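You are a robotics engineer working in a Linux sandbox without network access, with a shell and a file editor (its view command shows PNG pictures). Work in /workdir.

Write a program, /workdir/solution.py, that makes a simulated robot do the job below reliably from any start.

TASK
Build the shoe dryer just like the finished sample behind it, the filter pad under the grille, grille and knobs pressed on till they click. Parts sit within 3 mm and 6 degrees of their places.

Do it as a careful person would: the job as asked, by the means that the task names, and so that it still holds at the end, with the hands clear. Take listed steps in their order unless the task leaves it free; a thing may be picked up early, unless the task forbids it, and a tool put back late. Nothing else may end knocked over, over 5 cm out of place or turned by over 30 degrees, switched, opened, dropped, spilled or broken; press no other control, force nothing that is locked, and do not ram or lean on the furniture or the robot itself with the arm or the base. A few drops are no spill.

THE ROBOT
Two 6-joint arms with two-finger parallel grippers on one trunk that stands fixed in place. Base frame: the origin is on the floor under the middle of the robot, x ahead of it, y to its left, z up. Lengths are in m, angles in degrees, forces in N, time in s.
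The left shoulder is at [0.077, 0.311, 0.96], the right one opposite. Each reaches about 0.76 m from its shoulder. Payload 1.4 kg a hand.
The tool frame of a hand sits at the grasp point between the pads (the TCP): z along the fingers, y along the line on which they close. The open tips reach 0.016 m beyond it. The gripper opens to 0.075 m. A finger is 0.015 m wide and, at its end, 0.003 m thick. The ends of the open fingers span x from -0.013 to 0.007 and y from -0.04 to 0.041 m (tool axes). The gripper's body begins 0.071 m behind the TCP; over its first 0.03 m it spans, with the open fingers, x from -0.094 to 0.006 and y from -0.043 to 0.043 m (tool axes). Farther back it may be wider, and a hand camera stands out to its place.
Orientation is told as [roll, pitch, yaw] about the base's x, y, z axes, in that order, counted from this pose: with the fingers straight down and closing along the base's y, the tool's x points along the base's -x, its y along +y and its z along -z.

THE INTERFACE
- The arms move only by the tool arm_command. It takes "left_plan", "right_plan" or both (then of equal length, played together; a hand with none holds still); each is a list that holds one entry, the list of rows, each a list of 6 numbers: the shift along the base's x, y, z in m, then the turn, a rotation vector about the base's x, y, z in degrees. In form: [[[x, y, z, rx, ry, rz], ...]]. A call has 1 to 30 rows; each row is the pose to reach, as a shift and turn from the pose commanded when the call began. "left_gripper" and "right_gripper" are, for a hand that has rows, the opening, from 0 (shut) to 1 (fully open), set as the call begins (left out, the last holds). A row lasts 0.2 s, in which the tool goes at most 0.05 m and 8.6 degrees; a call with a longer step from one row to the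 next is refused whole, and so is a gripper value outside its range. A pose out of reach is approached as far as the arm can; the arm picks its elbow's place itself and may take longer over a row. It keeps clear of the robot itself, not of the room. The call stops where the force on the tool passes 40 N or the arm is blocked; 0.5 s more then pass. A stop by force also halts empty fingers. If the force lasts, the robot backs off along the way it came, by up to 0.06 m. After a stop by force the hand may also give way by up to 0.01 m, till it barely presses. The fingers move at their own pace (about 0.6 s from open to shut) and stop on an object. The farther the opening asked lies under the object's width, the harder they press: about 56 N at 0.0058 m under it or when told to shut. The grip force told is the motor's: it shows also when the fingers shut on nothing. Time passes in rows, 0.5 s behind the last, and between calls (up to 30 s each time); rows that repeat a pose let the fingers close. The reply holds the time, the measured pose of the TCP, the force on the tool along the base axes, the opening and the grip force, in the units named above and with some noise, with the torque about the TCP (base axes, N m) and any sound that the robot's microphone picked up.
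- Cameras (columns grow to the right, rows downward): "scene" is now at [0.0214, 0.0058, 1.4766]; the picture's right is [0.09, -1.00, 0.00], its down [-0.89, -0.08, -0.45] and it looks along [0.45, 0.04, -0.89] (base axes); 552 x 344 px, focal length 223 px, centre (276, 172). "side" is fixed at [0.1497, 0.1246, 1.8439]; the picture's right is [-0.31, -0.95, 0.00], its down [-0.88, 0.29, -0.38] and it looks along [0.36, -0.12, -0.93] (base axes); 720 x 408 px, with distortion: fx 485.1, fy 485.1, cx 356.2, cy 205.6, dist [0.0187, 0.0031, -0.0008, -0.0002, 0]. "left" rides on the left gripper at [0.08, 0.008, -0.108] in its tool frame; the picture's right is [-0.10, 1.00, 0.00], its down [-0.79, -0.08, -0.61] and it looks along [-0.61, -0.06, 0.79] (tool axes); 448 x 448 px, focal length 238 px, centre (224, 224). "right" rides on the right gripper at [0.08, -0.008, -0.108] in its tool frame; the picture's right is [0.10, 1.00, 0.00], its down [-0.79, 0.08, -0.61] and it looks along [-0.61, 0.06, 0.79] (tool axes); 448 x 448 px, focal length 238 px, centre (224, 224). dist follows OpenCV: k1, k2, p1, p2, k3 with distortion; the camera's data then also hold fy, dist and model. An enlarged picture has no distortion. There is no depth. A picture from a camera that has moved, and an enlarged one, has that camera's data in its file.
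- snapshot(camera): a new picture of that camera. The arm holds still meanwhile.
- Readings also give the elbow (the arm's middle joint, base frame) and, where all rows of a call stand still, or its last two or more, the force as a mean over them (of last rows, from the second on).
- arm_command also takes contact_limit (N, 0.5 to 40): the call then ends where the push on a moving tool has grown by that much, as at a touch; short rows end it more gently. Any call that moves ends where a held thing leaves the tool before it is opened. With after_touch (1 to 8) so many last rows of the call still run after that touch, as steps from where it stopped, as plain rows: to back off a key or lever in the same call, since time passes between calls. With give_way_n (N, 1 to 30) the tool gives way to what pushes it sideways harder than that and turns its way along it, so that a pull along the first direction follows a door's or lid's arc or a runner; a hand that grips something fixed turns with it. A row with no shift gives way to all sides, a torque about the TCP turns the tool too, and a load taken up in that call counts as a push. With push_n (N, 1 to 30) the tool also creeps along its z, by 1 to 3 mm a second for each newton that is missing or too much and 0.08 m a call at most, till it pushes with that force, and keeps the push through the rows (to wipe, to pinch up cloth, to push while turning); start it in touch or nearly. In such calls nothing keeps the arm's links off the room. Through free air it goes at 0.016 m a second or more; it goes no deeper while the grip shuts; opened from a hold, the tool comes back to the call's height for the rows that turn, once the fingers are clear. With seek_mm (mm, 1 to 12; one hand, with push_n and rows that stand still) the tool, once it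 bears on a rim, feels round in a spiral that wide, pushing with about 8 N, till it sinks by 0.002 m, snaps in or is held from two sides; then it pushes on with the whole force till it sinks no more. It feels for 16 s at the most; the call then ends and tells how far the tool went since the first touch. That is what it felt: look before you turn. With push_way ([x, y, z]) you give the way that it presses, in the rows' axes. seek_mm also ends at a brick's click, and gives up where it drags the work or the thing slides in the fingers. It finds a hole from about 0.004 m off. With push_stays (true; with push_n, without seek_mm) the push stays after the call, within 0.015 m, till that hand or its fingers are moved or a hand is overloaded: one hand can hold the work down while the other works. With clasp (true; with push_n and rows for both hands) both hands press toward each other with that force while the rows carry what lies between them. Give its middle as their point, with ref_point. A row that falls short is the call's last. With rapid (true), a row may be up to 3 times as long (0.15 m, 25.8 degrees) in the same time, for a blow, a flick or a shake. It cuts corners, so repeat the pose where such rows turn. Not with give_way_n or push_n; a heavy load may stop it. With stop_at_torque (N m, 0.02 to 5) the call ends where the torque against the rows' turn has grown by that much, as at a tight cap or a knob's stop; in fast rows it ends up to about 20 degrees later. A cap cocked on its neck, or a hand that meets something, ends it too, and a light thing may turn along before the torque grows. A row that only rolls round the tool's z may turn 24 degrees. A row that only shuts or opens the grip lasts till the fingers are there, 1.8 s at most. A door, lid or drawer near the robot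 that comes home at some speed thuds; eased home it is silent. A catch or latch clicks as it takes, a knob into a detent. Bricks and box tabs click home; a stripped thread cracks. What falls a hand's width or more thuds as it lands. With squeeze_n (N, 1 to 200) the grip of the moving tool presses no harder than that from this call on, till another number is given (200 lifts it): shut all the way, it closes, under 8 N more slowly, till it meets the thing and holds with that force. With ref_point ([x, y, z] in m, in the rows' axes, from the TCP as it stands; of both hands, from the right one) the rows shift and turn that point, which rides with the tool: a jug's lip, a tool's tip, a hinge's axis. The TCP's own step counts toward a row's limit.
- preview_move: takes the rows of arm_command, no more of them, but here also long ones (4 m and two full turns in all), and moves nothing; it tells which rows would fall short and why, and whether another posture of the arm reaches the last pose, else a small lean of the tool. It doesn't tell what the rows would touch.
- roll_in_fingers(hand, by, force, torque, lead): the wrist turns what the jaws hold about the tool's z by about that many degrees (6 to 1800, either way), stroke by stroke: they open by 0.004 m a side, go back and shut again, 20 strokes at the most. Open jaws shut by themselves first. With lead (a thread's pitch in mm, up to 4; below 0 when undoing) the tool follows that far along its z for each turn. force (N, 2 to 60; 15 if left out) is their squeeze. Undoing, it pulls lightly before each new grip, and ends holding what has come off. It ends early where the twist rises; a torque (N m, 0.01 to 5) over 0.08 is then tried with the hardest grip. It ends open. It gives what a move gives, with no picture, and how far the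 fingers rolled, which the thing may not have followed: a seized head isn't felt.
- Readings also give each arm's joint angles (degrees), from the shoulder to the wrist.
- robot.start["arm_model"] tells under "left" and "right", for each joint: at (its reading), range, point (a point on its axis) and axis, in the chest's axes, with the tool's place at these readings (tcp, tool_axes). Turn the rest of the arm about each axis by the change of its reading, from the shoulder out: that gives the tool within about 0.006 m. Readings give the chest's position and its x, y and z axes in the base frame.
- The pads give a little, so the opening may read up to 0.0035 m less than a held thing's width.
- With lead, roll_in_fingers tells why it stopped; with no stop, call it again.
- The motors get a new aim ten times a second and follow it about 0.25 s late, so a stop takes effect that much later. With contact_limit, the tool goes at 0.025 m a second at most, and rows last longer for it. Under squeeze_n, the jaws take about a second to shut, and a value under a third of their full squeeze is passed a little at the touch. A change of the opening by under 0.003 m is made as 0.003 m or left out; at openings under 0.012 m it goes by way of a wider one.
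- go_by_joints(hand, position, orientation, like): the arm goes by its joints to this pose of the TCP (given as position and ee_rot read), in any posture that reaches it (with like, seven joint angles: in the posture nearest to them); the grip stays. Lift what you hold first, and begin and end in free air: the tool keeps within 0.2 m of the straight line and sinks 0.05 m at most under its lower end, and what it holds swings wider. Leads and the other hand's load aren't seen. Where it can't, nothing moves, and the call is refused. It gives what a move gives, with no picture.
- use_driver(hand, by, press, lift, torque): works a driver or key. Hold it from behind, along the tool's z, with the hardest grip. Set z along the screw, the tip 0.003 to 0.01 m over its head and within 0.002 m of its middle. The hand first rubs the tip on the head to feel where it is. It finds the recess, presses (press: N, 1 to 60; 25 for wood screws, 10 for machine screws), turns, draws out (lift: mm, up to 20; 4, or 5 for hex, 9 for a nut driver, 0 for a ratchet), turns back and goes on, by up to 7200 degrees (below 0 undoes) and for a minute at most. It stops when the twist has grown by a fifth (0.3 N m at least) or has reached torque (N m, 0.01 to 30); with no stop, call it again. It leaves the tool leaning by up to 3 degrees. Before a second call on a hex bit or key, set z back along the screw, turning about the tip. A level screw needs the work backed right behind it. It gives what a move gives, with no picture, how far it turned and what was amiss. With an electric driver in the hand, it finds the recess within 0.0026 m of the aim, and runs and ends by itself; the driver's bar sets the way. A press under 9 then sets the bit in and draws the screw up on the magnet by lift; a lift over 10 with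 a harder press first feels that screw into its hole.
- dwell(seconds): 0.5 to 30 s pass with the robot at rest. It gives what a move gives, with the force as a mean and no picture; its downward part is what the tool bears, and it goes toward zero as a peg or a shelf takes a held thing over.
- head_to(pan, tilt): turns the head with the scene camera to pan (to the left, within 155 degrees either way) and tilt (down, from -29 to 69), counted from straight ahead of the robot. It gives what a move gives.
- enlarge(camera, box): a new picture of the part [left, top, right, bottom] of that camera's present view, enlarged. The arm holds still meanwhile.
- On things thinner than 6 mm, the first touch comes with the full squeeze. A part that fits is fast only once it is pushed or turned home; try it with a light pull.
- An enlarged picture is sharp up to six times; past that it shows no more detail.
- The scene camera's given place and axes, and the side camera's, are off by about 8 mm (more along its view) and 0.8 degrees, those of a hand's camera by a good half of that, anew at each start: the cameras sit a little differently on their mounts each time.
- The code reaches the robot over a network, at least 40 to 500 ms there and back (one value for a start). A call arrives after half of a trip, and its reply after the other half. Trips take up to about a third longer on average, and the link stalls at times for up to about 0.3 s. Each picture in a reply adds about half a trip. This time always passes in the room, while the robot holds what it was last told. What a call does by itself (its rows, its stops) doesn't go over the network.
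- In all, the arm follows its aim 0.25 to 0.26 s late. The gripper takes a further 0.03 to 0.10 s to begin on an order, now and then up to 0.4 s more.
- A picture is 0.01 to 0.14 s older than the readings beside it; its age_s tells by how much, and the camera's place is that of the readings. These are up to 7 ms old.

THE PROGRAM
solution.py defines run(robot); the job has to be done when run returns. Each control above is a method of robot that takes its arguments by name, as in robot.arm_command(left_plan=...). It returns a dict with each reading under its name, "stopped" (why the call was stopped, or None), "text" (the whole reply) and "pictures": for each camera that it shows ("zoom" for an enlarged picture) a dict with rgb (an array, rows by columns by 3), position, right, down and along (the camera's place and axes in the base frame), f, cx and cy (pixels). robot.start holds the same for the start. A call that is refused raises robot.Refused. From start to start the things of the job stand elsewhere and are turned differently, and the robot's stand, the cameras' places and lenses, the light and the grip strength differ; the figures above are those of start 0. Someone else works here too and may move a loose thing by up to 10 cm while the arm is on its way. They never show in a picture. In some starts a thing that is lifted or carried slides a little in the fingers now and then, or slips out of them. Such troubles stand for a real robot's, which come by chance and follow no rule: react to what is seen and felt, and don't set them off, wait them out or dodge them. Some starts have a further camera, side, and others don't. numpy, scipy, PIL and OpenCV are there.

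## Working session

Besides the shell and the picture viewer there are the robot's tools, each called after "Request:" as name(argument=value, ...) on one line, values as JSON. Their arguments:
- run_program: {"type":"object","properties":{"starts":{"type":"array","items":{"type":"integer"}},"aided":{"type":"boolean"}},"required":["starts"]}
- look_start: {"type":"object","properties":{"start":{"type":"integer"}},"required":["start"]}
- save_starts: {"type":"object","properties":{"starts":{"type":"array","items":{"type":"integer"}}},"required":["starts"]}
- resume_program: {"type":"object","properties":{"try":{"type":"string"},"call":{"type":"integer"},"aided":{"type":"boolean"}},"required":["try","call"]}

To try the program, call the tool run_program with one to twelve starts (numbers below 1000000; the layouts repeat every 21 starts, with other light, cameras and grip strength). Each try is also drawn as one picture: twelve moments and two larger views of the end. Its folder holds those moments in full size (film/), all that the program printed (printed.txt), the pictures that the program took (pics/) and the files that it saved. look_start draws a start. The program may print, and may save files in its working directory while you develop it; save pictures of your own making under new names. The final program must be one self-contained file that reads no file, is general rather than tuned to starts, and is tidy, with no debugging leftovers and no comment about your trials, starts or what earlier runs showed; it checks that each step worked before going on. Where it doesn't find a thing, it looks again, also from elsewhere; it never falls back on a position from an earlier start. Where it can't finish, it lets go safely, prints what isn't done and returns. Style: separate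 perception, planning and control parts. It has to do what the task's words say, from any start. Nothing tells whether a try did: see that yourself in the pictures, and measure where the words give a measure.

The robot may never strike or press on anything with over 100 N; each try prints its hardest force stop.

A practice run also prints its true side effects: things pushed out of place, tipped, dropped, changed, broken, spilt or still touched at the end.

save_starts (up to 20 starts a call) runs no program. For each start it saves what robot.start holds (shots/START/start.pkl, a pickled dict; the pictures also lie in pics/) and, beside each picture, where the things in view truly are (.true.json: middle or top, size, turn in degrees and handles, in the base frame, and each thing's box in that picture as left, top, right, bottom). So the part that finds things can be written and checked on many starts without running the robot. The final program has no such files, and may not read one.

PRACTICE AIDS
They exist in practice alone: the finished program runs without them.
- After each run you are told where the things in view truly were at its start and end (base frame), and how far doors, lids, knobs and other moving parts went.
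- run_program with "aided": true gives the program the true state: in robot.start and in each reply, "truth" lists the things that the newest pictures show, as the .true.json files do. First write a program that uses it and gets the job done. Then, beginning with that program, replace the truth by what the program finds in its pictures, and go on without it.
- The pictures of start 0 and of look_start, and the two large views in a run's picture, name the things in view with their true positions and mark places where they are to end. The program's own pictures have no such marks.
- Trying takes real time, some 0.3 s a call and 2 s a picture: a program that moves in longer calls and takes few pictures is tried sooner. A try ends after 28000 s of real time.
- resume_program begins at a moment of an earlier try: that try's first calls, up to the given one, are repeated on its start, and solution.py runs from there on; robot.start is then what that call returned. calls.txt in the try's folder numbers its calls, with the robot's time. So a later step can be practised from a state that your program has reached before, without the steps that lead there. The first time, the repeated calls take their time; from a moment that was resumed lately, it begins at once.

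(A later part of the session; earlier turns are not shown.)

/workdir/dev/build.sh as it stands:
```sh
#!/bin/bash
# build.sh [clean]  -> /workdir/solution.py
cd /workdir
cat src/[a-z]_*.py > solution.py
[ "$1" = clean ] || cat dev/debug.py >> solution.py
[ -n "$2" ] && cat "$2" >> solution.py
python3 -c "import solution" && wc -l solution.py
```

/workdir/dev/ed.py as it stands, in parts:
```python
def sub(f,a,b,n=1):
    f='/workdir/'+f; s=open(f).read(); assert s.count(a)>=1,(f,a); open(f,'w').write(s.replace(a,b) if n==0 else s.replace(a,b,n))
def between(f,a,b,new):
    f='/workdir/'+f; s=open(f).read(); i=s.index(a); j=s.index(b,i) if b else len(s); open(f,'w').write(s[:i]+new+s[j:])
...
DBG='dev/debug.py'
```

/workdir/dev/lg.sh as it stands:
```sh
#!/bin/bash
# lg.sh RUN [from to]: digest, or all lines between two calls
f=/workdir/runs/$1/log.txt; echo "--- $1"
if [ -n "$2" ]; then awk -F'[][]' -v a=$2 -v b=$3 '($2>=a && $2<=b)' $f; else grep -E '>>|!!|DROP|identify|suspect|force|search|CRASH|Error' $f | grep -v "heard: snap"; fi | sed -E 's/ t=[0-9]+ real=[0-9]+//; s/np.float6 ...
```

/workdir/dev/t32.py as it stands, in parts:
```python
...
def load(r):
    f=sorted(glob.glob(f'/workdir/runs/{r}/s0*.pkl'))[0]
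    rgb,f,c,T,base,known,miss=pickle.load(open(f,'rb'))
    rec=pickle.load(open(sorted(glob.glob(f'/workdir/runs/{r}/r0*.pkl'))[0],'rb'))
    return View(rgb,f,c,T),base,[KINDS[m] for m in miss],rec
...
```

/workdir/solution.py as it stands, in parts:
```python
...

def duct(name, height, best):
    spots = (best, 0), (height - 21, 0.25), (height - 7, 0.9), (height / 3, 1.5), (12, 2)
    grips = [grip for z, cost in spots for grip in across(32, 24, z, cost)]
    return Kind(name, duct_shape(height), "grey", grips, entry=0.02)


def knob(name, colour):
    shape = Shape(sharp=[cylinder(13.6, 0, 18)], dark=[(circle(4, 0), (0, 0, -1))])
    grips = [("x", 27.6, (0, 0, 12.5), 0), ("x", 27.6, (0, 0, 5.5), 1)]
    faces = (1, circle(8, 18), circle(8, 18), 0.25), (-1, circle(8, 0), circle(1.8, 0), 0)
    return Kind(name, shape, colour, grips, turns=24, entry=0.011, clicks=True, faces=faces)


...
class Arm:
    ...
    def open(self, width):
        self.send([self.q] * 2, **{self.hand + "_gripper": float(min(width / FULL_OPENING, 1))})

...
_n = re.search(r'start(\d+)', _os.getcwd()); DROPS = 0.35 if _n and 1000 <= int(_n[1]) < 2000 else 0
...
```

```bash
cd /workdir && W=170 dev/lg.sh 041_start1015 520 600 | cut -c1-170 | head -70; cat dev/debug.py | head -120
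```

```text
--- 041_start1015
[521] hold 0.86 [-0.1 0. 0. -0.1 0. 0.] w 0.0229
[530] == long duct right seat cost 1.7 w 32 tilt 45>45 from [443.2 -15.7 743.1] to [649.8 -84.2 773.1]
[533] look 0.91 moved [-2.9 1. 1. -0.2 0.5 0.5] e[-2.5 1.2 0.9] t0 tool err 
[536] look 0.92 moved [0.6 -0.4 -0.1 0.1 0. -0.] e[-1.9 0.7 0.8] t0 tool err [0.3 -0.8 -0. -0.1 0.3 0.1]
[539] hold 0.94 [-0.9 0.1 -0.1 -0.1 -0.2 0.1] w 0.0311
[540] DROP long duct [607.4 -81.4 865.9]
[542] >> Setback: the long duct has left the fingers.
[549] search: missing 1 found [('long duct', [620.0, -88.0, 805.0], (-0.0))] still []
[552] identify long duct 0.87 at [618.8 -154.5 806.] tilt 90 e[1. -0.2 -0.1] t90 6s
[553] == shoe nozzle right seat cost 1.9 w 34 tilt 55>55 from [657. -440.9 743.1] to [649.6 -22.2 893.1]
[556] look 0.90 moved [3.6 3.6 -0. 0.2 0.2 -0.1] e[4. 3. -0.2] t0 tool err 
[559] look 0.80 moved [-0.6 -0.7 0.4 0. 0. 0.1] e[3.4 2.3 0.3] t0 tool err [-0.2 -0.4 1.3 -0.2 -0.1 0.3]
[562] hold 0.84 [1.5 0.1 0.3 0.1 1.9 -0.2] w 0.0333
[567] seat 0.84 [-0.8 -0.6 36.8 -0.2 1. 0.4] dhold [-0.1 0.1 0.3 0.3] e[1.9 1.6 -0.2] t1
[574] seat 0.86 [-1. -1.3 19.4 0.3 -0.3 -0.5] dhold [0. 0. 0.1 0.1] e[2.7 0.7 0.3] t2
[581] seat 0.87 [-1.1 -0.1 15.9 -0. 0.3 -0.1] dhold [0. -0. 0. 0.] e[2.6 0.6 -0.1] t2
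[583] lower 15.9 22:16.6/1,2N 20:16.2/1,3N True [1.4 2.]
[588] left 0.85 [1.4 0.1 -0.5 0.8 1.4 -0.2] dhold False e[1.4 0.8 -0.4] t0


# ---------------------------------------------------------------- development only
import time as _time, pickle as _pickle, traceback as _tb
np.set_printoptions(precision=1, suppress=True, linewidth=200)
_S = dict(truth=None, n=0, calls=0, b=None, t0=_time.time(), pics=[])
def _e(A, B): return difference(A, B) / spread(1, 1)
def _p(*a):
    with open('log.txt', 'a') as f: _print(re.sub(' +', ' ', ' '.join(map(str, (f"[{_S['calls']}]", *a)))).replace('[ ', '[').replace(' ]', ']'), file=f)
_print = print
def print(*a, **k):
    _p('>>', *a)
    if not a[0].startswith('Setback'): _print(f"[{_S['calls']}]", *a, **k)
def _wrap(owner, name):
    def deco(f):
        g = globals(); old = g[name] if owner is None else getattr(owner, name)
        new = lambda *a, **k: f(old, *a, **k)
        g.__setitem__(name, new) if owner is None else setattr(owner, name, new)
    return deco
def _draw(v, items, others=(), text='', size=448):
    k = size / v.rgb.shape[0]; im = cv2.resize(v.rgb, None, fx=k, fy=k, interpolation=cv2.INTER_AREA)
    for (sh, T), col in zip(items, ((0, 255, 0), (255, 0, 255), (0, 255, 255))):
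        for p in edge_points(sh, T, v, [o for o in others if o[0] is not sh or not np.allclose(o[1], T, atol=.02)], gap=5 / k, most=3000).pixels:
            cv2.circle(im, tuple(((p + .5) * k * 16 - 8).astype(int)), 12, col, -1, cv2.LINE_AA, 4)
    cv2.putText(im, text, (3, 14), 0, .5, (255, 255, 0)); return im
def _save(tag, ims):
    cv2.imwrite(f"d{_S['calls']:04d}_{tag}.jpg", np.hstack(ims)[..., ::-1], [cv2.IMWRITE_JPEG_QUALITY, 88])
def _rec(tag, kind, T, views, others):
    names = {id(v): k for k, v in globals().items() if isinstance(v, Shape)} | {id(v.shape): k + '.shape' for k, v in globals().items() if isinstance(v, Kind)} | {id(v): f'FINGERS[{k}]' for k, v in FINGERS.items()} | {id(v): f'LINKS[{k}]' for k, v in enumerate(LINKS)}
    _pickle.dump(dict(tag=tag, kind=kind.name, T=T, views=[(cv2.imencode('.jpg', v.rgb, [cv2.IMWRITE_JPEG_QUALITY, 97])[1], v.f, v.centre, v.T) for v in views], others=[(names[id(s)], X) for s, X in others], truth=_S['truth'], W=_S.get('W'), hold=_S['b'].load and _S['b'].load.hold), open(f"r{_S['calls']:04d}.pkl", 'wb'))
def _true(kind, T):
    ts = [t for t in _S['truth'] or () if t['name'] == kind.name]
    if not ts: return ''
    c = middle_of(kind.shape, T); W = _S.get('W', np.eye(4)); c = apply(W, c[None])[0]
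    t = min(ts, key=lambda t: norm(np.array(t['centre']) - c))
    return f"e{(c - t['centre']) * 1000} t{t['tilt']}"
@_wrap(Link, 'call')
def _(old, self, control, **k):
    _S['calls'] += 1; r = old(self, control, **k)
    if r.get('truth'): _S['truth'] = r['truth']
    if control == 'arm_command':
        h = [l for l in r['text'].split('\n') if 'heard' in l]
        for hand in SIDES:
            F = np.array(r[hand + '_ft_force'])
            if hand + '_plan' in k and not _S.get('lower'):
                _S.setdefault('F', []).append(norm(F))
                if norm(F) > 12: _p('   force', hand, F, [f.name for f in _tb.extract_stack() if f.name not in ('_', '<lambda>')][-4:-1])
        if h or r['stopped']: _p('   !!', h, r['stopped'])
    return r
@_wrap(Eyes, 'discover')
def _(old, self):
    r = old(self)
    if r:
        B = self.scene.base; _p('base', B[:3, 3] * 1000, np.arctan2(B[1, 0], B[0, 0]) / DEG, [(s.kind.name[:5], round(s.place[0, 3] * 1000), round(s.place[0, 0])) for s in self.scene.seats[2:]], self.head.gains * 100)
    else: _p('discover failed')
    return r
@_wrap(Eyes, 'search')
def _(old, self, view, robot, changed):
    before = list(self.scene.parts); miss = self.scene.missing(); old(self, view, robot, changed)
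    new = [p for p in self.scene.parts if p not in before]
    if miss:
        _p('search: missing', len(miss), 'found', [(p.kind.name, (p.T[:3, 3] * 1000).round().tolist(), round(p.T[2, 2], 1)) for p in new] if len(new) < 4 else len(new), 'still', [k.name for k in self.scene.missing()])
        im = view.rgb.copy()
        for p in self.scene.parts:
            for x in edge_points(p.kind.shape, p.T, view, gap=4).pixels: cv2.circle(im, tuple(x.round().astype(int)), 0, (0, 255, 0) if p in new else (255, 0, 255))
        _save('search', [im]); _pickle.dump((view.rgb, view.f, view.centre, view.T, self.scene.base, [(p.kind.name, p.T) for p in before], [k.name for k in miss]), open(f"s{_S['calls']:04d}.pkl", 'wb'))
    if 'W' not in _S and _S['truth'] and len(self.scene.parts) > 8:
        A = np.array([middle_of(p.kind.shape, p.T) for p in self.scene.parts]); ts = _S['b'].link.robot.start['truth'] + _S['truth']
        Bm = np.array([min((t['centre'] for t in ts if t['name'] == p.kind.name), key=lambda c: norm(c - a), default=a) for p, a in zip(self.scene.parts, A)])
        x = least_squares(lambda x: (apply(twist(np.r_[x[:3], 0, 0, x[3]]), A) - Bm).ravel() * 1000, np.zeros(4), loss='soft_l1').x
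        W = twist(np.r_[x[:3], 0, 0, x[3]]); B = W @ self.scene.base
        Bt = shift(*B[:2, 3].round(2), .79) @ rot(2, round(np.arctan2(B[1, 0], B[0, 0]) / DEG / 15) * 15 * DEG)
        _p('true base?', B[:3, 3] * 1000, _e(B, Bt)); _S['W'] = Bt @ inv(self.scene.base) if norm(_e(B, Bt)[:2]) < 2.5 else W
@_wrap(Builder, 'calibrate')
def _(old, self, arm):
    r = old(self, arm); m = arm.model
    if m.sightings: _p('calib', arm.hand, len(m.sightings), 'res', (np.array([untwist(a @ m.camera(q) @ s) for q, a, s, w in m.sightings]) / spread(1, 1)).std(0), m.errors / np.r_[[DEG] * 9, spread(1, 1), spread(1, 1)], self.eyes.cameras[arm.hand].gains * 100)
    return r
@_wrap(None, 'locate')
def _(old, kind, poses, view, reach, sigma, others=(), *a, **k):
    r = old(kind, poses, view, reach, sigma, others, *a, **k); _S['loc'] = (r, view, others); return r
@_wrap(Eyes, 'calibrate')
def _(old, self, hand):
    n = len(self.models[hand].sightings); r = old(self, hand); f, v, o = _S['loc']
    if n == len(self.models[hand].sightings): _p('  calib view failed', f.fit and (f.fit.quality, f.fit.count)); _save('calib', [_draw(v, [(BASE, f.T), (BASE, self.scene.base)], o)])
    return r
@_wrap(Eyes, 'find_fingertips')
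def _(old, self, hand, views):
    m = self.models[hand]; a = inv(m.mount)[:3, 3]; old(self, hand, views)
    _p('tips', hand, m.tcps and ((m.tcps[0] - a) * 1000, (m.tcps[0] - inv(m.mount)[:3, 3]) * 1000))
    _save('tips', [_draw(View(v.rgb, v.f, v.centre, m.mount), [(fingertips(self.link.opening(hand)), np.eye(4))], size=672) for v in views[:2]])
@_wrap(None, 'identify')
def _(old, kind, point, above, near, base, others):
    t = _time.time(); f = old(kind, point, above, near, base, others); point = np.array(point)
    _p(f'   identify {kind.name} {f.score:.2f}', 'at', middle_of(kind.shape, f.T) * 1000, 'tilt', round(np.degrees(np.arccos(np.clip(f.T[2, 2], -1, 1)))), _true(kind, f.T), f'{_time.time() - t:.0f}s')
    _rec('ident', kind, (point, base, f.T), [near, above], others); _save('ident', [_draw(v, [(kind.shape, f.T)], others, f'{f.score:.2f}') for v in (near, above)]); return f
@_wrap(Eyes, 'search_changes')
def _(old, self, view, robot, changed):
    n = len(self.scene.parts); old(self, view, robot, changed)
    for p in self.scene.parts[n:]: _p('suspect', p.kind.name, p.T[:3, 3] * 1000, _true(p.kind, p.T))
import os as _os
_n = re.search(r'start(\d+)', _os.getcwd()); DROPS = 0.35 if _n and 1000 <= int(_n[1]) < 2000 else 0
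@_wrap(Arm, 'follow')
def _(old, self, path, pace):
    b = _S['b']; rng = _S.setdefault('rng', np.random.default_rng(int(abs(b.link.robot.start['left_position'][0]) * 1e5)))
    if DROPS and b.load and b.load.arm is self and b.load.held and rng.random() < DROPS and _S.setdefault('drops', []).count(b.load.kind) < 1:
        _S['drops'].append(b.load.kind); full = np.vstack([self.q, path]); s = rng.random() * (len(full) - 1); k = int(s)
        old(self, np.vstack([full[1:k + 1], full[k] + (s - k) * (full[k + 1] - full[k])]), pace)
        _p('DROP', b.load.kind.name, (self.tool @ b.load.hold)[:3, 3] * 1000); self.open(b.load.width + .02); self.shut(200); return
    return old(self, path, pace)
@_wrap(Eyes, 'part_on_table')
def _(old, self, hand, part, reach):
    r = old(self, hand, part, reach); f, v, o = _S['loc']
    _p(f'   look {f.score:.2f}', 'moved', _e(part.T, f.T), _true(part.kind, f.T), 'tool err', _e(_S['b'].arms[hand].tool, f.T @ _S['move'].grasp) if reach < .01 else '')
    _rec('look', part.kind, part.T, [v], o); _save('look', [_draw(v, [(part.kind.shape, f.T)], o, f'{f.score:.2f}')]); return r
@_wrap(None, 'best_fit')
def _(old, kind, guesses, cov, views, others, slack):
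    r = old(kind, guesses, cov, views, others, slack); _S.setdefault('bf', []).append((r, views, others)); return r
def _last(kind, T, tag):
    L = _S.pop('bf'); f, views, o = next((x for x in L if T is not None and np.allclose(x[0].T, T)), L[0])
```

```bash
cd /workdir/dev && cat ed.py && grep -n "height - 21" -r ../runs/041_start80/*.py ../runs/041_start80/ -l | head; ls ../runs/041_start80 | grep -v -E '^(d|r|s)[0-9]' 
```

```text
def sub(f,a,b,n=1):
    f='/workdir/'+f; s=open(f).read(); assert s.count(a)>=1,(f,a); open(f,'w').write(s.replace(a,b) if n==0 else s.replace(a,b,n))
def between(f,a,b,new):
    f='/workdir/'+f; s=open(f).read(); i=s.index(a); j=s.index(b,i) if b else len(s); open(f,'w').write(s[:i]+new+s[j:])
G,M,R,S,C,D,E,P,H=('src/'+n+'.py' for n in 'a_geometry b_models b_robot b_scene c_edges d_finding e_eyes g_planning h_control'.split())
DBG='dev/debug.py'
../runs/041_start80/solution.py
../runs/041_start80/solution.py
calls.txt
film
film.png
log.txt
pics
printed.txt
solution.py
```

```bash
cd /workdir && cat src/b_robot.py src/b_scene.py
```

```text
SIDES = {"left": 1, "right": -1}
UPPER_ARM, FOREARM, WRIST, HAND = 0.264, (0.245, 0, 0.06), 0.074, (0.044, 0, 0.1663)
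TOOL_DOWN = rot(1, np.pi)
STIFFNESS = np.array([75, 75, 75, 14, 10, 10])   # of the joints, in N m per radian
COMMAND_LIMITS = np.array([[-147, -87, -70, -88, -88, -118], [147, 117, 84, 88, 88, 118]]) * DEG
STRAIGHT = -np.arctan2(FOREARM[0], FOREARM[2])   # the elbow's angle in a stretched arm
STRETCHED = UPPER_ARM + norm(np.array(FOREARM))  # its length from shoulder to wrist


def shoulder_of(side):
    return shift(0.06, 0.3 * side, 0.96)


def chain(side, q):
    """Frames of the shoulder, upper arm, forearm, wrist and tool for joint angles along q's last axis."""
    q = np.moveaxis(q, -1, 0)
    shoulder = shoulder_of(side) @ rot(2, q[0]) @ shift(x=0.02)
    upper = shoulder @ rot(1, q[1])
    fore = upper @ shift(z=UPPER_ARM) @ rot(1, q[2])
    wrist = fore @ shift(*FOREARM) @ rot(1, q[3])
    return shoulder, upper, fore, wrist, wrist @ shift(x=WRIST) @ rot(2, q[4]) @ rot(0, q[5]) @ rot(1, np.pi / 2) @ shift(*HAND)


def solve(side, T):
    """Joint angles for tool poses. Out of reach, the arm points toward them, nearly stretched."""
    flange = inv(shoulder_of(side)) @ T @ inv(shift(*HAND)) @ rot(1, -np.pi / 2)
    x, y, z = np.moveaxis(flange[..., :3, 3], -1, 0)
    swing = np.arctan2(y, x)
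    M = rot(2, -swing) @ flange
    pitch = (np.arctan2(-M[..., 2, 0], M[..., 0, 0]) + np.pi / 2) % (2 * np.pi) - np.pi / 2
    out, up = np.hypot(x, y) - 0.02 - WRIST * np.cos(pitch), z + WRIST * np.sin(pitch)
    fore = norm(np.array(FOREARM))
    stretch = (out ** 2 + up ** 2 - UPPER_ARM ** 2 - fore ** 2) / (2 * UPPER_ARM * fore)
    bend = np.arccos(np.clip(stretch, -1, np.cos(5 * DEG)))
    lean = np.arctan2(out, up) - np.arctan2(fore * np.sin(bend), UPPER_ARM + fore * np.cos(bend))
    elbow = bend + STRAIGHT
    yaw, roll = np.arcsin(np.clip(M[..., 1, 0], -1, 1)), np.arctan2(-M[..., 1, 2], M[..., 1, 1])
    return np.stack([swing, lean, elbow, pitch - lean - elbow, yaw, roll], -1)


def pressing(side, q, sideways):
    """By how much to command the joints beyond q for each newton with which the fingers are to press downward.

    A command that goes straight down also pushes along a slanting hand, which may slide the work over the table.
    That share of the push is held to `sideways`.
    """
    pinches = (chain(side, q + 1e-5 * np.eye(7, 6))[-1] @ shift(z=PINCH))[:, :3, 3]
    J = (pinches[:6] - pinches[6]).T / 1e-5
    force = np.linalg.solve(J / STIFFNESS @ J.T, UP)
    force /= -force[2]
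    force[:2] /= max(norm(force[:2]) / sideways, 1)
    return force @ J / STIFFNESS


def finger_shape(side):
    """A finger in the tool's frame, with its inner face at y = 0."""
    tip, kink, root, foot = (rect(6 - back, thick, z, (6 + back) / 2, side * thick / 2)
                             for back, thick, z in ((-6, 3, 14), (-26, 8.5, -12), (-47, 18, -40), (-94, 28, -62)))
    return Shape(sharp=[np.vstack([tip, kink]), np.vstack([kink, root]), np.vstack([root, foot])])


FINGERS = {side: finger_shape(side) for side in (-1, 1)}
PALM = Shape(sharp=[cuboid(100, 90, -104, -62, -44), cylinder(33, -200, -104, -44, sides=12)])
CAMERA_ARM = Shape(sharp=[cuboid(90, 20, -132, -114, 35), cuboid(30, 44, -136, -110, 92)])
LINKS = [Shape(sharp=[cuboid(110, 110, -75, 40, -10)]),
         Shape(sharp=[cuboid(70, 84, -30, 290)]),
         Shape(sharp=[cuboid(130, 100, -40, 95, 25), cuboid(200, 70, 25, 95, 180)]),
         Shape(sharp=[cuboid(140, 70, -35, 95, 38)])]
TRUNK = Shape(sharp=[cuboid(270, 880, 840, 895, 25), cuboid(90, 90, 895, 1400, -20)])

# For collision checks, the hand as spheres (x, y, z, radius). A finger's y counts from its inner face.
FINGER_SPHERES = MM * np.array([(x, r, z, r) for z, r, xs in (
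    (13.5, 1.5, (-5, 5)), (5, 2.5, (-10, 3.5)), (-3, 3.5, (-17, -7, 2)), (-13, 4.5, (-24, -12, 1)),
    (-25, 6.5, (-30, -16, -2)), (-39, 9, (-40, -22, -4)), (-57, 13, (-84, -58, -32, -8))) for x in xs])
HAND_SPHERES = MM * np.array([(x, y, -84, 24) for x in (-72, -44, -16) for y in (-22, 22)]
                             + [(-44, 0, z, 36) for z in (-120, -150, -180)]
                             + [(x, 0, -122, 15) for x in (10, 35, 60)] + [(89, y, -116, 21) for y in (-8, 8)])
LENS = MM * np.array([80, 0, -108])
FOREARM_SPHERES = MM * np.array([(x, 0, 60, 42) for x in (85, 125, 165, 205, 245)])
WRIST_SPHERES = MM * np.array([(37, 0, 0, 40), (74, 0, 55, 45)])


def hand_spheres(opening):
    """The hand's spheres in the tool's frame, for an opening or an array of them."""
    finger = FINGER_SPHERES + np.multiply.outer(opening, [0, 0.5, 0, 0])[..., None, :]
    body = np.broadcast_to(HAND_SPHERES, finger.shape[:-2] + HAND_SPHERES.shape)
    return np.concatenate([finger, finger * [1, -1, 1, 1], body], -2)


def carried(T, spheres):
    centres = apply(T, spheres[..., :3])
    return np.concatenate([centres, np.broadcast_to(spheres[..., 3:], centres.shape[:-1] + (1,))], -1)


def hand_things(tool, opening):
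    return [(FINGERS[side], tool @ shift(y=side * opening / 2)) for side in FINGERS] + [(PALM, tool)]


def fingertips(opening):
    tips = [solid + [0, side * opening / 2, 0] for side in FINGERS for solid in FINGERS[side].solids[:2]]
    return Shape(smooth=np.array(tips) / MM)


class ArmModel:
    """Where an arm truly is for given readings. Its errors are learnt from its camera's views."""

    # Errors: the six joints' zeros, the sag of three joints per metre of lever, the arm's root, the camera's mount.
    PRIOR = np.r_[np.array([1.5, 2, 2, 3, 3, 3, 1.5, 1.5, 1.5]) * DEG, spread(15, [0.3, 0.3, 1]), spread([4, 4, 7], 0.5)]
    UNEXPLAINED = spread(0.7, 0.2)
    TCP_DOUBT = np.array([0.3, 0.5, 1.5]) * MM

    def __init__(self, side, lens, ahead):
        self.side, self.lens = side, lens
        self.errors, self.covariance = np.zeros(len(self.PRIOR)), np.diag(self.PRIOR ** 2)
        self.sightings, self.tcps = [], []
        self.outset = np.zeros(2)   # by how much the true wrist lies farther out than the joints' errors explain
        self.face(ahead)

    def face(self, ahead):
        """Keeps the arm on the side of the work, since the room behind the robot is unknown."""
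        self.ahead = ahead
        self.low = np.array([max(ahead / DEG - 105, -145), -45, -69, -88, -88, -118]) * DEG
        self.high = np.array([min(ahead / DEG + 105, 145), 116, 80, 88, 88, 118]) * DEG

    @property
    def drift(self):
        """How far a hand that hangs straight ahead is off its reading. Mostly, that is the error of the world frame."""
        q = np.array([0, 30, -10, 70, 0, 0]) * DEG
        return (self.tool(q) - chain(self.side, q)[-1])[:2, 3]

    def outset_at(self, q):
        return np.cos(q[..., 0]) * self.outset[0] + np.sin(q[..., 0]) * self.outset[1]

    def slack(self, q, caution=1.0):
        """How far the joints are from their limits. A millimetre of reach that is left counts as a degree.

        An outset, either way, costs that much reach: beyond it the true arm no longer follows the readings.
        With less caution, the hand may fall short by the rest.
        """
        spare = STRETCHED * (1 - np.cos((q[..., 2] + self.errors[2] - STRAIGHT) / 2))
        spare = spare - np.maximum(caution * abs(self.outset_at(q)), 0.5 * MM)
        return np.minimum(np.minimum(q - self.low, self.high - q).min(-1), spare / MM * DEG)

    def within_reach(self, q):
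        """Joint angles that the arm can be sent to. An elbow that is too straight is bent without turning the hand."""
        outset = self.outset_at(q)
        least_bend = 2 * np.arccos(1 - np.maximum(outset - 3 * MM, abs(outset) / 2) / STRETCHED)
        least = np.maximum(STRAIGHT + least_bend - self.errors[2], COMMAND_LIMITS[0, 2])
        excess = np.maximum(least - q[..., 2], 0)
        return np.clip(q + excess[..., None] * [0, -0.49, 1, -0.51, 0, 0], *COMMAND_LIMITS)

    def bias(self, q, errors):
        _, upper, fore, wrist, tool = chain(self.side, q)
        hand = (tool @ shift(-0.044, 0, -0.1))[..., :2, 3]
        outward = np.stack([np.cos(q[..., 0]), np.sin(q[..., 0])], -1)
        levers = np.stack([((hand - joint[..., :2, 3]) * outward).sum(-1) for joint in (upper, fore, wrist)], -1)
        return errors[:6] + (levers * errors[6:9]) @ np.eye(6)[1:4]

    def root(self, errors):
        return shoulder_of(self.side) @ twist(errors[9:15]) @ inv(shoulder_of(self.side))

    def frames(self, q, errors=None):
        errors = self.errors if errors is None else errors
        return [self.root(errors) @ frame for frame in chain(self.side, q + self.bias(q, errors))]

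    def tool(self, q):
        return self.frames(q)[-1]

    def camera(self, q, errors=None):
        errors = self.errors if errors is None else errors
        return self.frames(q, errors)[-1] @ self.lens @ twist(errors[15:])

    @property
    def mount(self):
        """The camera's pose in the tool's frame."""
        return self.lens @ twist(self.errors[15:])

    def joints_at(self, camera):
        return self.joints(camera @ inv(self.mount))

    def joints(self, T):
        """The readings at which the tool truly has these poses. Out of reach, they lie beyond the limits."""
        true = solve(self.side, inv(self.root(self.errors)) @ T)
        return true - self.bias(true - self.errors[:6], self.errors)

    def things(self, q, opening):
        frames = self.frames(q)
        return hand_things(frames[-1], opening) + list(zip(LINKS, frames))

    def link_spheres(self, q):
        _, _, fore, wrist, _ = self.frames(q)
        return np.concatenate([carried(fore, FOREARM_SPHERES), carried(wrist, WRIST_SPHERES)], -2)

    def doubt(self, q, T):
        """Covariance, in its own frame, of where a thing at T will appear to the camera."""
        seen = inv(self.camera(q)) @ T
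        steps = np.eye(len(self.errors)) * 1e-5
        J = np.array([untwist(inv(T) @ self.camera(q, self.errors + step) @ seen) for step in steps]).T / 1e-5
        return J @ self.covariance @ J.T + np.diag(self.UNEXPLAINED ** 2)

    def learn(self, q, base, seen, information):
        """Takes in that the base, standing at `base`, had the pose `seen` in the camera's frame."""
        covariance = inv(information + np.eye(6)) + np.diag(self.UNEXPLAINED ** 2)
        self.sightings.append((q, inv(base), seen, np.linalg.cholesky(inv(covariance)).T))
        self.refit()

    def learn_tcp(self, seen):
        """Takes in where the TCP lies in the camera's frame."""
        self.tcps.append(seen)
        self.refit()

    def refit(self):
        qs, into_base, seens, weights = map(np.array, zip(*self.sightings))

        def misfit(scaled):
            errors = scaled * self.PRIOR
            off = into_base @ self.camera(qs, errors) @ seens
            off = np.c_[off[:, :3, 3], Rotation.from_matrix(off[:, :3, :3]).as_rotvec()]
            tcp = np.reshape(self.tcps, (-1, 3)) - inv(self.lens @ twist(errors[15:]))[:3, 3]
            return np.r_[np.einsum("nij,nj->ni", weights, off).ravel(), (tcp / self.TCP_DOUBT).ravel(), scaled]

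        result = least_squares(misfit, self.errors / self.PRIOR, loss="soft_l1", f_scale=2.5)
        self.errors = result.x * self.PRIOR
        self.covariance = inv(result.jac.T @ result.jac) * np.outer(self.PRIOR, self.PRIOR)


@dataclass(eq=False)
class Part:
    kind: Kind
    T: np.ndarray
    doubtful: bool = False   # it has to be looked at closely before it is planned with
    unseen: int = 0          # how often a hand's camera has failed to see it


@dataclass(eq=False)
class Seat:
    kind: Kind
    place: np.ndarray      # in the base's frame
    under: "Seat" = None   # the seat that has to be filled first
    part: Part = None

    @property
    def ready(self):
        return self.part is None and (self.under is None or self.under.part is not None)


def is_seated(kind, T, goal):
    """A part can't lie under its seat: where it seems to, it has been placed too far along the line of sight."""
    above = T[2, 3] - goal[2, 3]
    return above < 0.0027 and is_near(T, goal, 0.004 + min(max(-above, 0), 0.004), 6, kind.is_round)


def is_over(base, point, margin=0.0):
    return (abs(apply(inv(base), point[None])[0, :2]) < BASE.high[:2] + margin).all()


TABLE = Shape(sharp=[cuboid(3000, 3000, -BASE_HEIGHT - 100, -BASE_HEIGHT)])
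PLINTH = Shape(sharp=[cuboid(282, 156, -BASE_HEIGHT - 70, -BASE_HEIGHT)])
FINISHED = Shape(sharp=[cuboid(250, 124, -BASE_HEIGHT, 20), cuboid(230, 50, 20, 150, y=20)])
WORK_AREA = rect(1.16, 0.48, -BASE_HEIGHT * MM)   # in the base's frame


@dataclass
class Scene:
    """What is known of the table."""
    base: np.ndarray
    sample: list = field(default_factory=list)   # (shape, pose) pairs
    seats: list = field(default_factory=list)
    parts: list = field(default_factory=list)    # all that are not in a hand
    spots: list = field(default_factory=list)    # places on the table that are known to bear a part
    phantoms: list = field(default_factory=list)   # (shape, pose) of what was taken for a part and wasn't one
    failures: list = field(default_factory=list)   # of each failed move: the kind, and the tool's poses at both ends

    @property
    def level(self):
        return self.base[2, 3] - BASE_HEIGHT * MM

    @property
    def loose(self):
        return [part for part in self.parts if all(seat.part is not part for seat in self.seats)]

    @property
    def open_seats(self):
        return [seat for seat in self.seats if seat.part is None]

    @property
    def work_points(self):
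        x, y = np.mgrid[-0.5:0.51:0.025, -0.2:0.21:0.025].reshape(2, -1)
        return apply(self.base, np.c_[x, y, np.full(len(x), -0.04)])

    def failed(self, kind):
        return sum(other is kind for other, *_ in self.failures)

    def home(self, seat, T):
        """The pose of a part in its seat that is turned most like T."""
        return most_like(T, self.base @ seat.place @ seat.kind.twins)

    def sunk(self, part):
        """How far a part reaches into the base."""
        lowest = min(apply(part.T, part.kind.shape.points), key=lambda point: point[2])
        return max(self.base[2, 3] - lowest[2], 0) * is_over(self.base, lowest)

    def remove(self, part):
        self.parts.remove(part)
        for seat in self.seats:
            if seat.part is part:
                seat.part = None

    def dismiss(self, part):
        """Takes note that there is no such part."""
        self.remove(part)
        self.phantoms.append((part.kind.shape, part.T))

    def missing(self):
        """The kinds of the parts that are needed and whose whereabouts aren't known."""
        return list((Counter(seat.kind for seat in self.seats) - Counter(part.kind for part in self.parts)).elements())

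    def things(self, without=()):
        parts = [(part.kind.shape, part.T) for part in self.parts if part not in without]
        return [(BASE, self.base), *parts, *self.sample]
```

```bash
cd /workdir && grep -n -A3 "^def duct(" runs/041_start80/solution.py && cd dev && cat > e1.py <<'EOF'
from ed import *
import re
old=open('/workdir/runs/041_start80/solution.py').read()
i=old.index('def duct(name');j=old.index('def knob(name')
between(M,'def duct(name','def knob(name',old[i:j])
sub(DBG,"DROPS = 0.35 if _n and 1000 <= int(_n[1]) < 2000 else 0","DROPS = 0.35 if _n and 1000 <= int(_n[1]) < 3000 else 0; KNOBS = _n and 2000 <= int(_n[1]) < 3000")
sub(DBG,"rng.random() < DROPS and _S","rng.random() < (b.load.kind.is_round if KNOBS else DROPS) and _S")
EOF
python3 e1.py && ./build.sh dbg && cd .. && diff runs/041_start80/solution.py solution.py
```

```text
353:def duct(name, height, best):
354-    grips = across(32, 24, best) + across(32, 24, height - 21, 0.25) + across(32, 24, height - 7, 0.9)
355-    return Kind(name, duct_shape(height), "grey", grips, entry=0.02)
356-
2716 solution.py
276a277,280
>     def is_round(self):
>         return self.turns > 2
> 
>     @property
317c321
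<         skews = [-42, -30, -16, 0, 16, 30, 42] if self.turns <= 2 else [0]
---
>         skews = [0] if self.is_round else [-42, -30, -16, 0, 16, 30, 42]
664c668
<     return above < 0.0027 and is_near(T, goal, 0.004 + min(max(-above, 0), 0.004), 6, kind.turns > 2)
---
>     return above < 0.0027 and is_near(T, goal, 0.004 + min(max(-above, 0), 0.004), 6, kind.is_round)
1073c1077
<         starts += [T @ SHOE_REVERSED for T in starts[:1]]
---
>         starts += [T @ SHOE_REVERSED for T in starts[:1] if SHOE.is_upright(T)]
1605c1609
<         finding = locate(kind, guesses[:1] if kind.turns > 2 else guesses, view, reach, sigma, others, best=1)
---
>         finding = locate(kind, guesses[:1] if kind.is_round else guesses, view, reach, sigma, others, best=1)
1791c1795,1798
<     return stages(scene, part, [*rests, kind.rest_like(part.T)], avoid, 6, np.arange(0, 360, 24))
---
>     halts = stages(scene, part, [*rests, kind.rest_like(part.T)], avoid, 6, np.arange(0, 360, 24))
> 
>     # A knob is so low that the hand has to stay a little above the table to turn it by a right angle.
>     return shift(z=0.008 * kind.is_round) @ halts
2438c2445
<             error[5] *= kind.turns <= 2
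---
>             error[5] *= not kind.is_round
2450c2457
<             if in_line and is_near(T, goal, np.inf, 1.5 + 0.3 * count, kind.turns > 2):
---
>             if in_line and is_near(T, goal, np.inf, 1.5 + 0.3 * count, kind.is_round):
2510c2517,2518
<             place = levelled(move.part.kind, move.place @ move.grasp @ self.load.hold, self.scene.level)
---
>             kind = move.part.kind
>             place = levelled(kind, move.place @ move.grasp @ self.load.hold, kind.shape.lowest(move.place))
2657c2665
< _n = re.search(r'start(\d+)', _os.getcwd()); DROPS = 0.35 if _n and 1000 <= int(_n[1]) < 2000 else 0
---
> _n = re.search(r'start(\d+)', _os.getcwd()); DROPS = 0.35 if _n and 1000 <= int(_n[1]) < 3000 else 0; KNOBS = _n and 2000 <= int(_n[1]) < 3000
2661c2669
<     if DROPS and b.load and b.load.arm is self and b.load.held and rng.random() < DROPS and _S.setdefault('drops', []).count(b.load.kind) < 1:
---
>     if DROPS and b.load and b.load.arm is self and b.load.held and rng.random() < (b.load.kind.is_round if KNOBS else DROPS) and _S.setdefault('drops', []).count(b.load.kind) < 1:
```

Request:
run_program(starts=[2000,2002,2004,2005,2009,2011,1016,1018], aided=true)

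```text
start 2000: the program ran to its end; ended at 1592 s after 783 calls; force stops 0; side effects: none; picture: runs/042_start2000/film.png
truly, at the start (base frame, m): long duct middle [0.705, 0.023, 0.807], turned -23.0 degrees; long duct middle [0.589, -0.271, 0.807], turned 8.0 degrees; short duct middle [0.581, 0.153, 0.787], turned -2.0 degrees; short duct middle [0.361, -0.432, 0.787], turned -110.0 degrees; shoe nozzle middle [0.419, -0.137, 0.763], turned 161.0 degrees; shoe nozzle middle [0.57, 0.336, 0.763], turned -40.0 degrees; mitten nozzle middle [0.623, 0.228, 0.769], turned 160.0 degrees; mitten nozzle middle [0.431, -0.469, 0.769], turned -160.0 degrees; filter pad middle [0.483, -0.297, 0.749], turned 39.0 degrees; cedar block middle [0.372, -0.325, 0.762], turned -143.0 degrees; filter grille middle [0.409, -0.016, 0.746], turned 6.0 degrees; heat knob middle [0.482, 0.232, 0.749], turned -113.0 degrees; timer knob middle [0.484, -0.366, 0.749], turned 54.0 degrees
truly, at the end (base frame, m): long duct middle [0.6, -0.039, 0.837], turned -90.0 degrees; long duct middle [0.6, 0.023, 0.837], turned 90.0 degrees; short duct middle [0.6, -0.163, 0.817], turned -90.0 degrees; short duct middle [0.6, -0.101, 0.817], turned -90.0 degrees; shoe nozzle middle [0.59, -0.039, 0.913], turned -90.0 degrees; shoe nozzle middle [0.59, 0.022, 0.913], turned -90.0 degrees; mitten nozzle middle [0.601, -0.163, 0.879], turned 90.0 degrees; mitten nozzle middle [0.6, -0.1, 0.879], turned -90.0 degrees; filter pad middle [0.538, 0.0, 0.779], turned 91.0 degrees; cedar block middle [0.538, -0.07, 0.792], turned -90.0 degrees; filter grille middle [0.538, 0.0, 0.796], turned -90.0 degrees; heat knob middle [0.538, -0.118, 0.8], turned -56.0 degrees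; timer knob middle [0.538, -0.168, 0.8], turned 133.0 degrees
[783] end t=1590 real=1633 cpu=110 655MB
[783] The shoe dryer is built.

start 2002: the program ran to its end; ended at 1658 s after 923 calls; force stops 0; side effects: none; picture: runs/042_start2002/film.png
truly, at the start (base frame, m): long duct middle [0.678, 0.13, 0.807], turned 3.0 degrees; long duct middle [0.476, -0.239, 0.807], turned -57.0 degrees; short duct middle [0.5, -0.039, 0.787], turned -170.0 degrees; short duct middle [0.476, -0.587, 0.787], turned 136.0 degrees; shoe nozzle middle [0.646, -0.448, 0.763], turned -75.0 degrees; shoe nozzle middle [0.533, 0.125, 0.763], turned 63.0 degrees; mitten nozzle middle [0.409, -0.186, 0.769], turned -127.0 degrees; mitten nozzle middle [0.557, -0.465, 0.769], turned 88.0 degrees; filter pad middle [0.57, -0.395, 0.749], turned -121.0 degrees; cedar block middle [0.484, -0.31, 0.762], turned -50.0 degrees; filter grille middle [0.459, -0.118, 0.746], turned -1.0 degrees; heat knob middle [0.57, 0.061, 0.749], turned -97.0 degrees; timer knob middle [0.477, -0.518, 0.749], turned 89.0 degrees
truly, at the end (base frame, m): long duct middle [0.65, -0.089, 0.837], turned -90.0 degrees; long duct middle [0.65, -0.027, 0.837], turned -90.0 degrees; short duct middle [0.65, -0.151, 0.817], turned 90.0 degrees; short duct middle [0.65, -0.213, 0.817], turned 90.0 degrees; shoe nozzle middle [0.64, -0.027, 0.913], turned -90.0 degrees; shoe nozzle middle [0.64, -0.088, 0.913], turned -90.0 degrees; mitten nozzle middle [0.65, -0.213, 0.879], turned -90.0 degrees; mitten nozzle middle [0.65, -0.151, 0.879], turned 90.0 degrees; filter pad middle [0.588, -0.05, 0.779], turned -90.0 degrees; cedar block middle [0.588, -0.12, 0.792], turned -90.0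 degrees; filter grille middle [0.588, -0.05, 0.796], turned -90.0 degrees; heat knob middle [0.588, -0.168, 0.8], turned -171.0 degrees; timer knob middle [0.588, -0.218, 0.8], turned 58.0 degrees
[923] end t=1656 real=1741 cpu=103 437MB
[923] The shoe dryer is built.

start 2004: the program ran to its end; ended at 5028 s after 1941 calls; force stops 0; side effects: none; picture: runs/042_start2004/film.png
truly, at the start (base frame, m): long duct middle [0.517, 0.505, 0.807], turned -90.0 degrees; long duct middle [0.633, 0.008, 0.807], turned 172.0 degrees; short duct middle [0.503, 0.346, 0.787], turned 96.0 degrees; short duct middle [0.336, -0.191, 0.787], turned 139.0 degrees; shoe nozzle middle [0.73, -0.105, 0.763], turned 175.0 degrees; shoe nozzle middle [0.361, 0.254, 0.763], turned -152.0 degrees; mitten nozzle middle [0.63, 0.075, 0.769], turned -67.0 degrees; mitten nozzle middle [0.373, -0.255, 0.769], turned 8.0 degrees; filter pad middle [0.375, -0.067, 0.749], turned 11.0 degrees; cedar block middle [0.503, -0.171, 0.762], turned -36.0 degrees; filter grille middle [0.344, 0.142, 0.746], turned -110.0 degrees; heat knob middle [0.378, 0.457, 0.749], turned 149.0 degrees; timer knob middle [0.314, -0.284, 0.749], turned 164.0 degrees; dryer base middle [0.52, 0.08, 0.771], turned -90.0 degrees
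truly, at the end (base frame, m): long duct middle [0.55, 0.173, 0.837], turned -90.0 degrees; long duct middle [0.55, 0.111, 0.837], turned 90.0 degrees; short duct middle [0.55, 0.049, 0.817], turned 90.0 degrees; short duct middle [0.55, -0.013, 0.817], turned 90.0 degrees; shoe nozzle middle [0.73, -0.105, 0.763], turned 175.0 degrees; shoe nozzle middle [0.367, 0.479, 0.763], turned -145.0 degrees; mitten nozzle middle [0.55, -0.013, 0.879], turned -92.0 degrees; mitten nozzle middle [0.551, 0.048, 0.879], turned 90.0 degrees; filter pad middle [0.489, 0.15, 0.779], turned -90.0 degrees; cedar block middle [0.488, 0.08, 0.792], turned -90.0 degrees; filter grille middle [0.488, 0.15, 0.796], turned 90.0 degrees; heat knob middle [0.488, 0.032, 0.8], turned 90.0 degrees; timer knob middle [0.488, -0.018, 0.8], turned -52.0 degrees
[1941] end t=5026 real=5162 cpu=1116 343MB
[1941] Not done: shoe nozzle, shoe nozzle.

start 2005: the program ran to its end; ended at 1515 s after 802 calls; force stops 0; side effects: none; picture: runs/042_start2005/film.png
truly, at the start (base frame, m): long duct middle [0.662, 0.019, 0.807], turned 154.0 degrees; long duct middle [0.593, -0.37, 0.807], turned -163.0 degrees; short duct middle [0.589, 0.384, 0.787], turned 41.0 degrees; short duct middle [0.458, -0.362, 0.787], turned -3.0 degrees; shoe nozzle middle [0.656, -0.163, 0.763], turned -21.0 degrees; shoe nozzle middle [0.556, 0.147, 0.763], turned 41.0 degrees; mitten nozzle middle [0.371, 0.307, 0.769], turned -141.0 degrees; mitten nozzle middle [0.636, -0.257, 0.769], turned -102.0 degrees; filter pad middle [0.358, -0.159, 0.749], turned 173.0 degrees; cedar block middle [0.466, -0.24, 0.762], turned -27.0 degrees; filter grille middle [0.465, 0.14, 0.746],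 turned -66.0 degrees; heat knob middle [0.349, 0.217, 0.749], turned -137.0 degrees; timer knob middle [0.384, -0.365, 0.749], turned 73.0 degrees; dryer base middle [0.52, -0.07, 0.771], turned -90.0 degrees
truly, at the end (base frame, m): long duct middle [0.55, -0.039, 0.837], turned 90.0 degrees; long duct middle [0.55, 0.023, 0.837], turned -90.0 degrees; short duct middle [0.55, -0.163, 0.817], turned -90.0 degrees; short duct middle [0.55, -0.101, 0.817], turned 90.0 degrees; shoe nozzle middle [0.54, 0.024, 0.913], turned -90.0 degrees; shoe nozzle middle [0.54, -0.039, 0.913], turned -90.0 degrees; mitten nozzle middle [0.55, -0.163, 0.879], turned -90.0 degrees; mitten nozzle middle [0.551, -0.1, 0.879], turned -90.0 degrees; filter pad middle [0.488, 0.0, 0.779], turned -90.0 degrees; cedar block middle [0.488, -0.07, 0.792], turned -90.0 degrees; filter grille middle [0.488, 0.0, 0.796], turned -90.0 degrees; heat knob middle [0.488, -0.118, 0.8], turned 171.0 degrees; timer knob middle [0.488, -0.168, 0.8], turned 71.0 degrees
[802] end t=1513 real=1584 cpu=132 817MB
[802] The shoe dryer is built.

start 2009: the program ran to its end; ended at 1713 s after 950 calls; force stops 0; side effects: none; picture: runs/042_start2009/film.png
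truly, at the start (base frame, m): long duct middle [0.534, 0.258, 0.807], turned 27.0 degrees; long duct middle [0.492, -0.115, 0.807], turned -114.0 degrees; short duct middle [0.756, 0.151, 0.787], turned -85.0 degrees; short duct middle [0.47, -0.047, 0.787], turned 48.0 degrees; shoe nozzle middle [0.783, -0.239, 0.763], turned -56.0 degrees; shoe nozzle middle [0.563, 0.149, 0.763], turned -175.0 degrees; mitten nozzle middle [0.578, 0.38, 0.769], turned 163.0 degrees; mitten nozzle middle [0.693, -0.255, 0.769], turned -91.0 degrees; filter pad middle [0.47, -0.193, 0.749], turned 143.0 degrees; cedar block middle [0.544, -0.346, 0.762], turned 106.0 degrees; filter grille middle [0.461, 0.044, 0.746], turned -21.0 degrees; heat knob middle [0.519, 0.329, 0.749], turned 29.0 degrees; timer knob middle [0.533, -0.419, 0.749], turned -145.0 degrees; dryer base middle [0.62, -0.02, 0.771], turned -90.0 degrees
truly, at the end (base frame, m): long duct middle [0.65, 0.073, 0.837], turned 90.0 degrees; long duct middle [0.65, 0.011, 0.837], turned -90.0 degrees; short duct middle [0.65, -0.113, 0.817], turned -90.0 degrees; short duct middle [0.65, -0.051, 0.817], turned 90.0 degrees; shoe nozzle middle [0.64, 0.012, 0.913], turned -91.0 degrees; shoe nozzle middle [0.64, 0.072, 0.913], turned -90.0 degrees; mitten nozzle middle [0.65, -0.05, 0.879], turned 90.0 degrees; mitten nozzle middle [0.65, -0.113, 0.879], turned -90.0 degrees; filter pad middle [0.588, 0.05, 0.779], turned 90.0 degrees; cedar block middle [0.589, -0.02, 0.792], turned 90.0 degrees; filter grille middle [0.588, 0.05, 0.796], turned 90.0 degrees; heat knob middle [0.588, -0.068, 0.8], turned 132.0 degrees; timer knob middle [0.588, -0.118, 0.8], turned -152.0 degrees
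[950] end t=1711 real=1783 cpu=134 468MB
[950] The shoe dryer is built.

start 2011: the program ran to its end; ended at 1074 s after 674 calls; force stops 0; side effects: none; picture: runs/042_start2011/film.png
truly, at the start (base frame, m): long duct middle [0.549, 0.128, 0.807], turned 30.0 degrees; long duct middle [0.639, -0.51, 0.807], turned -121.0 degrees; short duct middle [0.453, 0.276, 0.787], turned -87.0 degrees; short duct middle [0.351, -0.107, 0.787], turned 172.0 degrees; shoe nozzle middle [0.316, -0.26, 0.763], turned -123.0 degrees; shoe nozzle middle [0.595, 0.278, 0.763], turned -150.0 degrees; mitten nozzle middle [0.481, 0.187, 0.769], turned 155.0 degrees; mitten nozzle middle [0.541, -0.44, 0.769], turned 151.0 degrees; filter pad middle [0.451, -0.349, 0.749], turned 43.0 degrees; cedar block middle [0.374, -0.168, 0.762], turned -61.0 degrees; filter grille middle [0.379, 0.025, 0.746], turned 166.0 degrees; heat knob middle [0.393, 0.108, 0.749], turned 42.0 degrees; timer knob middle [0.408, -0.467, 0.749], turned 104.0 degrees; dryer base middle [0.52, -0.12, 0.771], turned -90.0 degrees; folded football shirt middle [0.475, 0.757, 0.791], turned -90.0 degrees; folded football shirt middle [0.47, 0.758, 0.771], turned -89.0 degrees
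truly, at the end (base frame, m): long duct middle [0.55, -0.089, 0.837], turned 90.0 degrees; long duct middle [0.55, -0.027, 0.837], turned -90.0 degrees; short duct middle [0.55, -0.213, 0.817], turned -90.0 degrees; short duct middle [0.55, -0.151, 0.817], turned 90.0 degrees; shoe nozzle middle [0.54, -0.089, 0.913], turned -90.0 degrees; shoe nozzle middle [0.54, -0.027, 0.913], turned -90.0 degrees; mitten nozzle middle [0.55, -0.214, 0.879], turned 90.0 degrees; mitten nozzle middle [0.551, -0.152, 0.879], turned 90.0 degrees; filter pad middle [0.488, -0.05, 0.779], turned 90.0 degrees; cedar block middle [0.488, -0.12, 0.792], turned 90.0 degrees; filter grille middle [0.488, -0.05, 0.796], turned -90.0 degrees; heat knob middle [0.488, -0.168, 0.8], turned -90.0 degrees; timer knob middle [0.488, -0.218, 0.8], turned 13.0 degrees
[674] end t=1073 real=1195 cpu=96 408MB
[674] The shoe dryer is built.

start 1016: the program ran to its end; ended at 1257 s after 773 calls; force stops 0; side effects: none; picture: runs/042_start1016/film.png
truly, at the start (base frame, m): long duct middle [0.691, 0.027, 0.807], turned 70.0 degrees; long duct middle [0.563, -0.488, 0.807], turned 125.0 degrees; short duct middle [0.357, -0.282, 0.787], turned -119.0 degrees; short duct middle [0.602, -0.307, 0.787], turned -95.0 degrees; shoe nozzle middle [0.263, -0.284, 0.763], turned -107.0 degrees; shoe nozzle middle [0.491, 0.091, 0.763], turned -38.0 degrees; mitten nozzle middle [0.476, -0.021, 0.769], turned -32.0 degrees; mitten nozzle middle [0.352, -0.452, 0.769], turned 171.0 degrees; filter pad middle [0.325, -0.379, 0.749], turned -138.0 degrees; cedar block middle [0.492, -0.487, 0.762], turned -61.0 degrees; filter grille middle [0.346, -0.116, 0.746], turned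 13.0 degrees; heat knob middle [0.35, -0.031, 0.749], turned 45.0 degrees; timer knob middle [0.294, -0.508, 0.749], turned -102.0 degrees; dryer base middle [0.47, -0.27, 0.771], turned -90.0 degrees
truly, at the end (base frame, m): long duct middle [0.5, -0.239, 0.837], turned -90.0 degrees; long duct middle [0.5, -0.177, 0.837], turned 90.0 degrees; short duct middle [0.5, -0.301, 0.817], turned 90.0 degrees; short duct middle [0.5, -0.363, 0.817], turned -90.0 degrees; shoe nozzle middle [0.49, -0.239, 0.913], turned -90.0 degrees; shoe nozzle middle [0.49, -0.176, 0.913], turned -90.0 degrees; mitten nozzle middle [0.501, -0.363, 0.879], turned -90.0 degrees; mitten nozzle middle [0.5, -0.301, 0.879], turned -90.0 degrees; filter pad middle [0.438, -0.2, 0.779], turned -90.0 degrees; cedar block middle [0.439, -0.27, 0.792], turned -90.0 degrees; filter grille middle [0.438, -0.2, 0.796], turned 90.0 degrees; heat knob middle [0.438, -0.318, 0.8], turned -44.0 degrees; timer knob middle [0.438, -0.368, 0.8], turned -118.0 degrees; folded football shirt middle [0.425, 0.607, 0.791], turned -90.0 degrees; folded football shirt middle [0.42, 0.608, 0.771], turned -89.0 degrees; folded football shirt middle [0.419, 0.603, 0.75], turned -91.0 degrees
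[773] end t=1254 real=1342 cpu=130 465MB
[773] The shoe dryer is built.

start 1018: the program ran to its end; ended at 1530 s after 840 calls; force stops 0; side effects: none; picture: runs/042_start1018/film.png
truly, at the start (base frame, m): long duct middle [0.662, 0.019, 0.807], turned 154.0 degrees; long duct middle [0.593, -0.37, 0.807], turned -163.0 degrees; short duct middle [0.589, 0.384, 0.787], turned 41.0 degrees; short duct middle [0.458, -0.362, 0.787], turned -3.0 degrees; shoe nozzle middle [0.656, -0.163, 0.763], turned -21.0 degrees; shoe nozzle middle [0.556, 0.147, 0.763], turned 41.0 degrees; mitten nozzle middle [0.371, 0.307, 0.769], turned -141.0 degrees; mitten nozzle middle [0.636, -0.257, 0.769], turned -102.0 degrees; filter pad middle [0.358, -0.159, 0.749], turned 173.0 degrees; cedar block middle [0.466, -0.24, 0.762], turned -27.0 degrees; filter grille middle [0.465, 0.14, 0.746], turned -66.0 degrees; heat knob middle [0.349, 0.217, 0.749], turned -137.0 degrees; timer knob middle [0.384, -0.365, 0.749], turned 73.0 degrees; dryer base middle [0.52, -0.07, 0.771], turned -90.0 degrees
truly, at the end (base frame, m): long duct middle [0.55, -0.039, 0.837], turned 90.0 degrees; long duct middle [0.55, 0.023, 0.837], turned -91.0 degrees; short duct middle [0.55, -0.163, 0.817], turned -90.0 degrees; short duct middle [0.55, -0.101, 0.817], turned 90.0 degrees; shoe nozzle middle [0.54, 0.024, 0.913], turned -91.0 degrees; shoe nozzle middle [0.54, -0.039, 0.913], turned -90.0 degrees; mitten nozzle middle [0.551, -0.101, 0.879], turned -90.0 degrees; mitten nozzle middle [0.551, -0.162, 0.879], turned -90.0 degrees; filter pad middle [0.488, 0.0, 0.779], turned 90.0 degrees; cedar block middle [0.488, -0.07, 0.792], turned -90.0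 degrees; filter grille middle [0.488, 0.0, 0.796], turned -90.0 degrees; heat knob middle [0.488, -0.118, 0.8], turned 89.0 degrees; timer knob middle [0.488, -0.168, 0.8], turned 11.0 degrees
[840] end t=1527 real=1606 cpu=166 733MB
[840] The shoe dryer is built.
```

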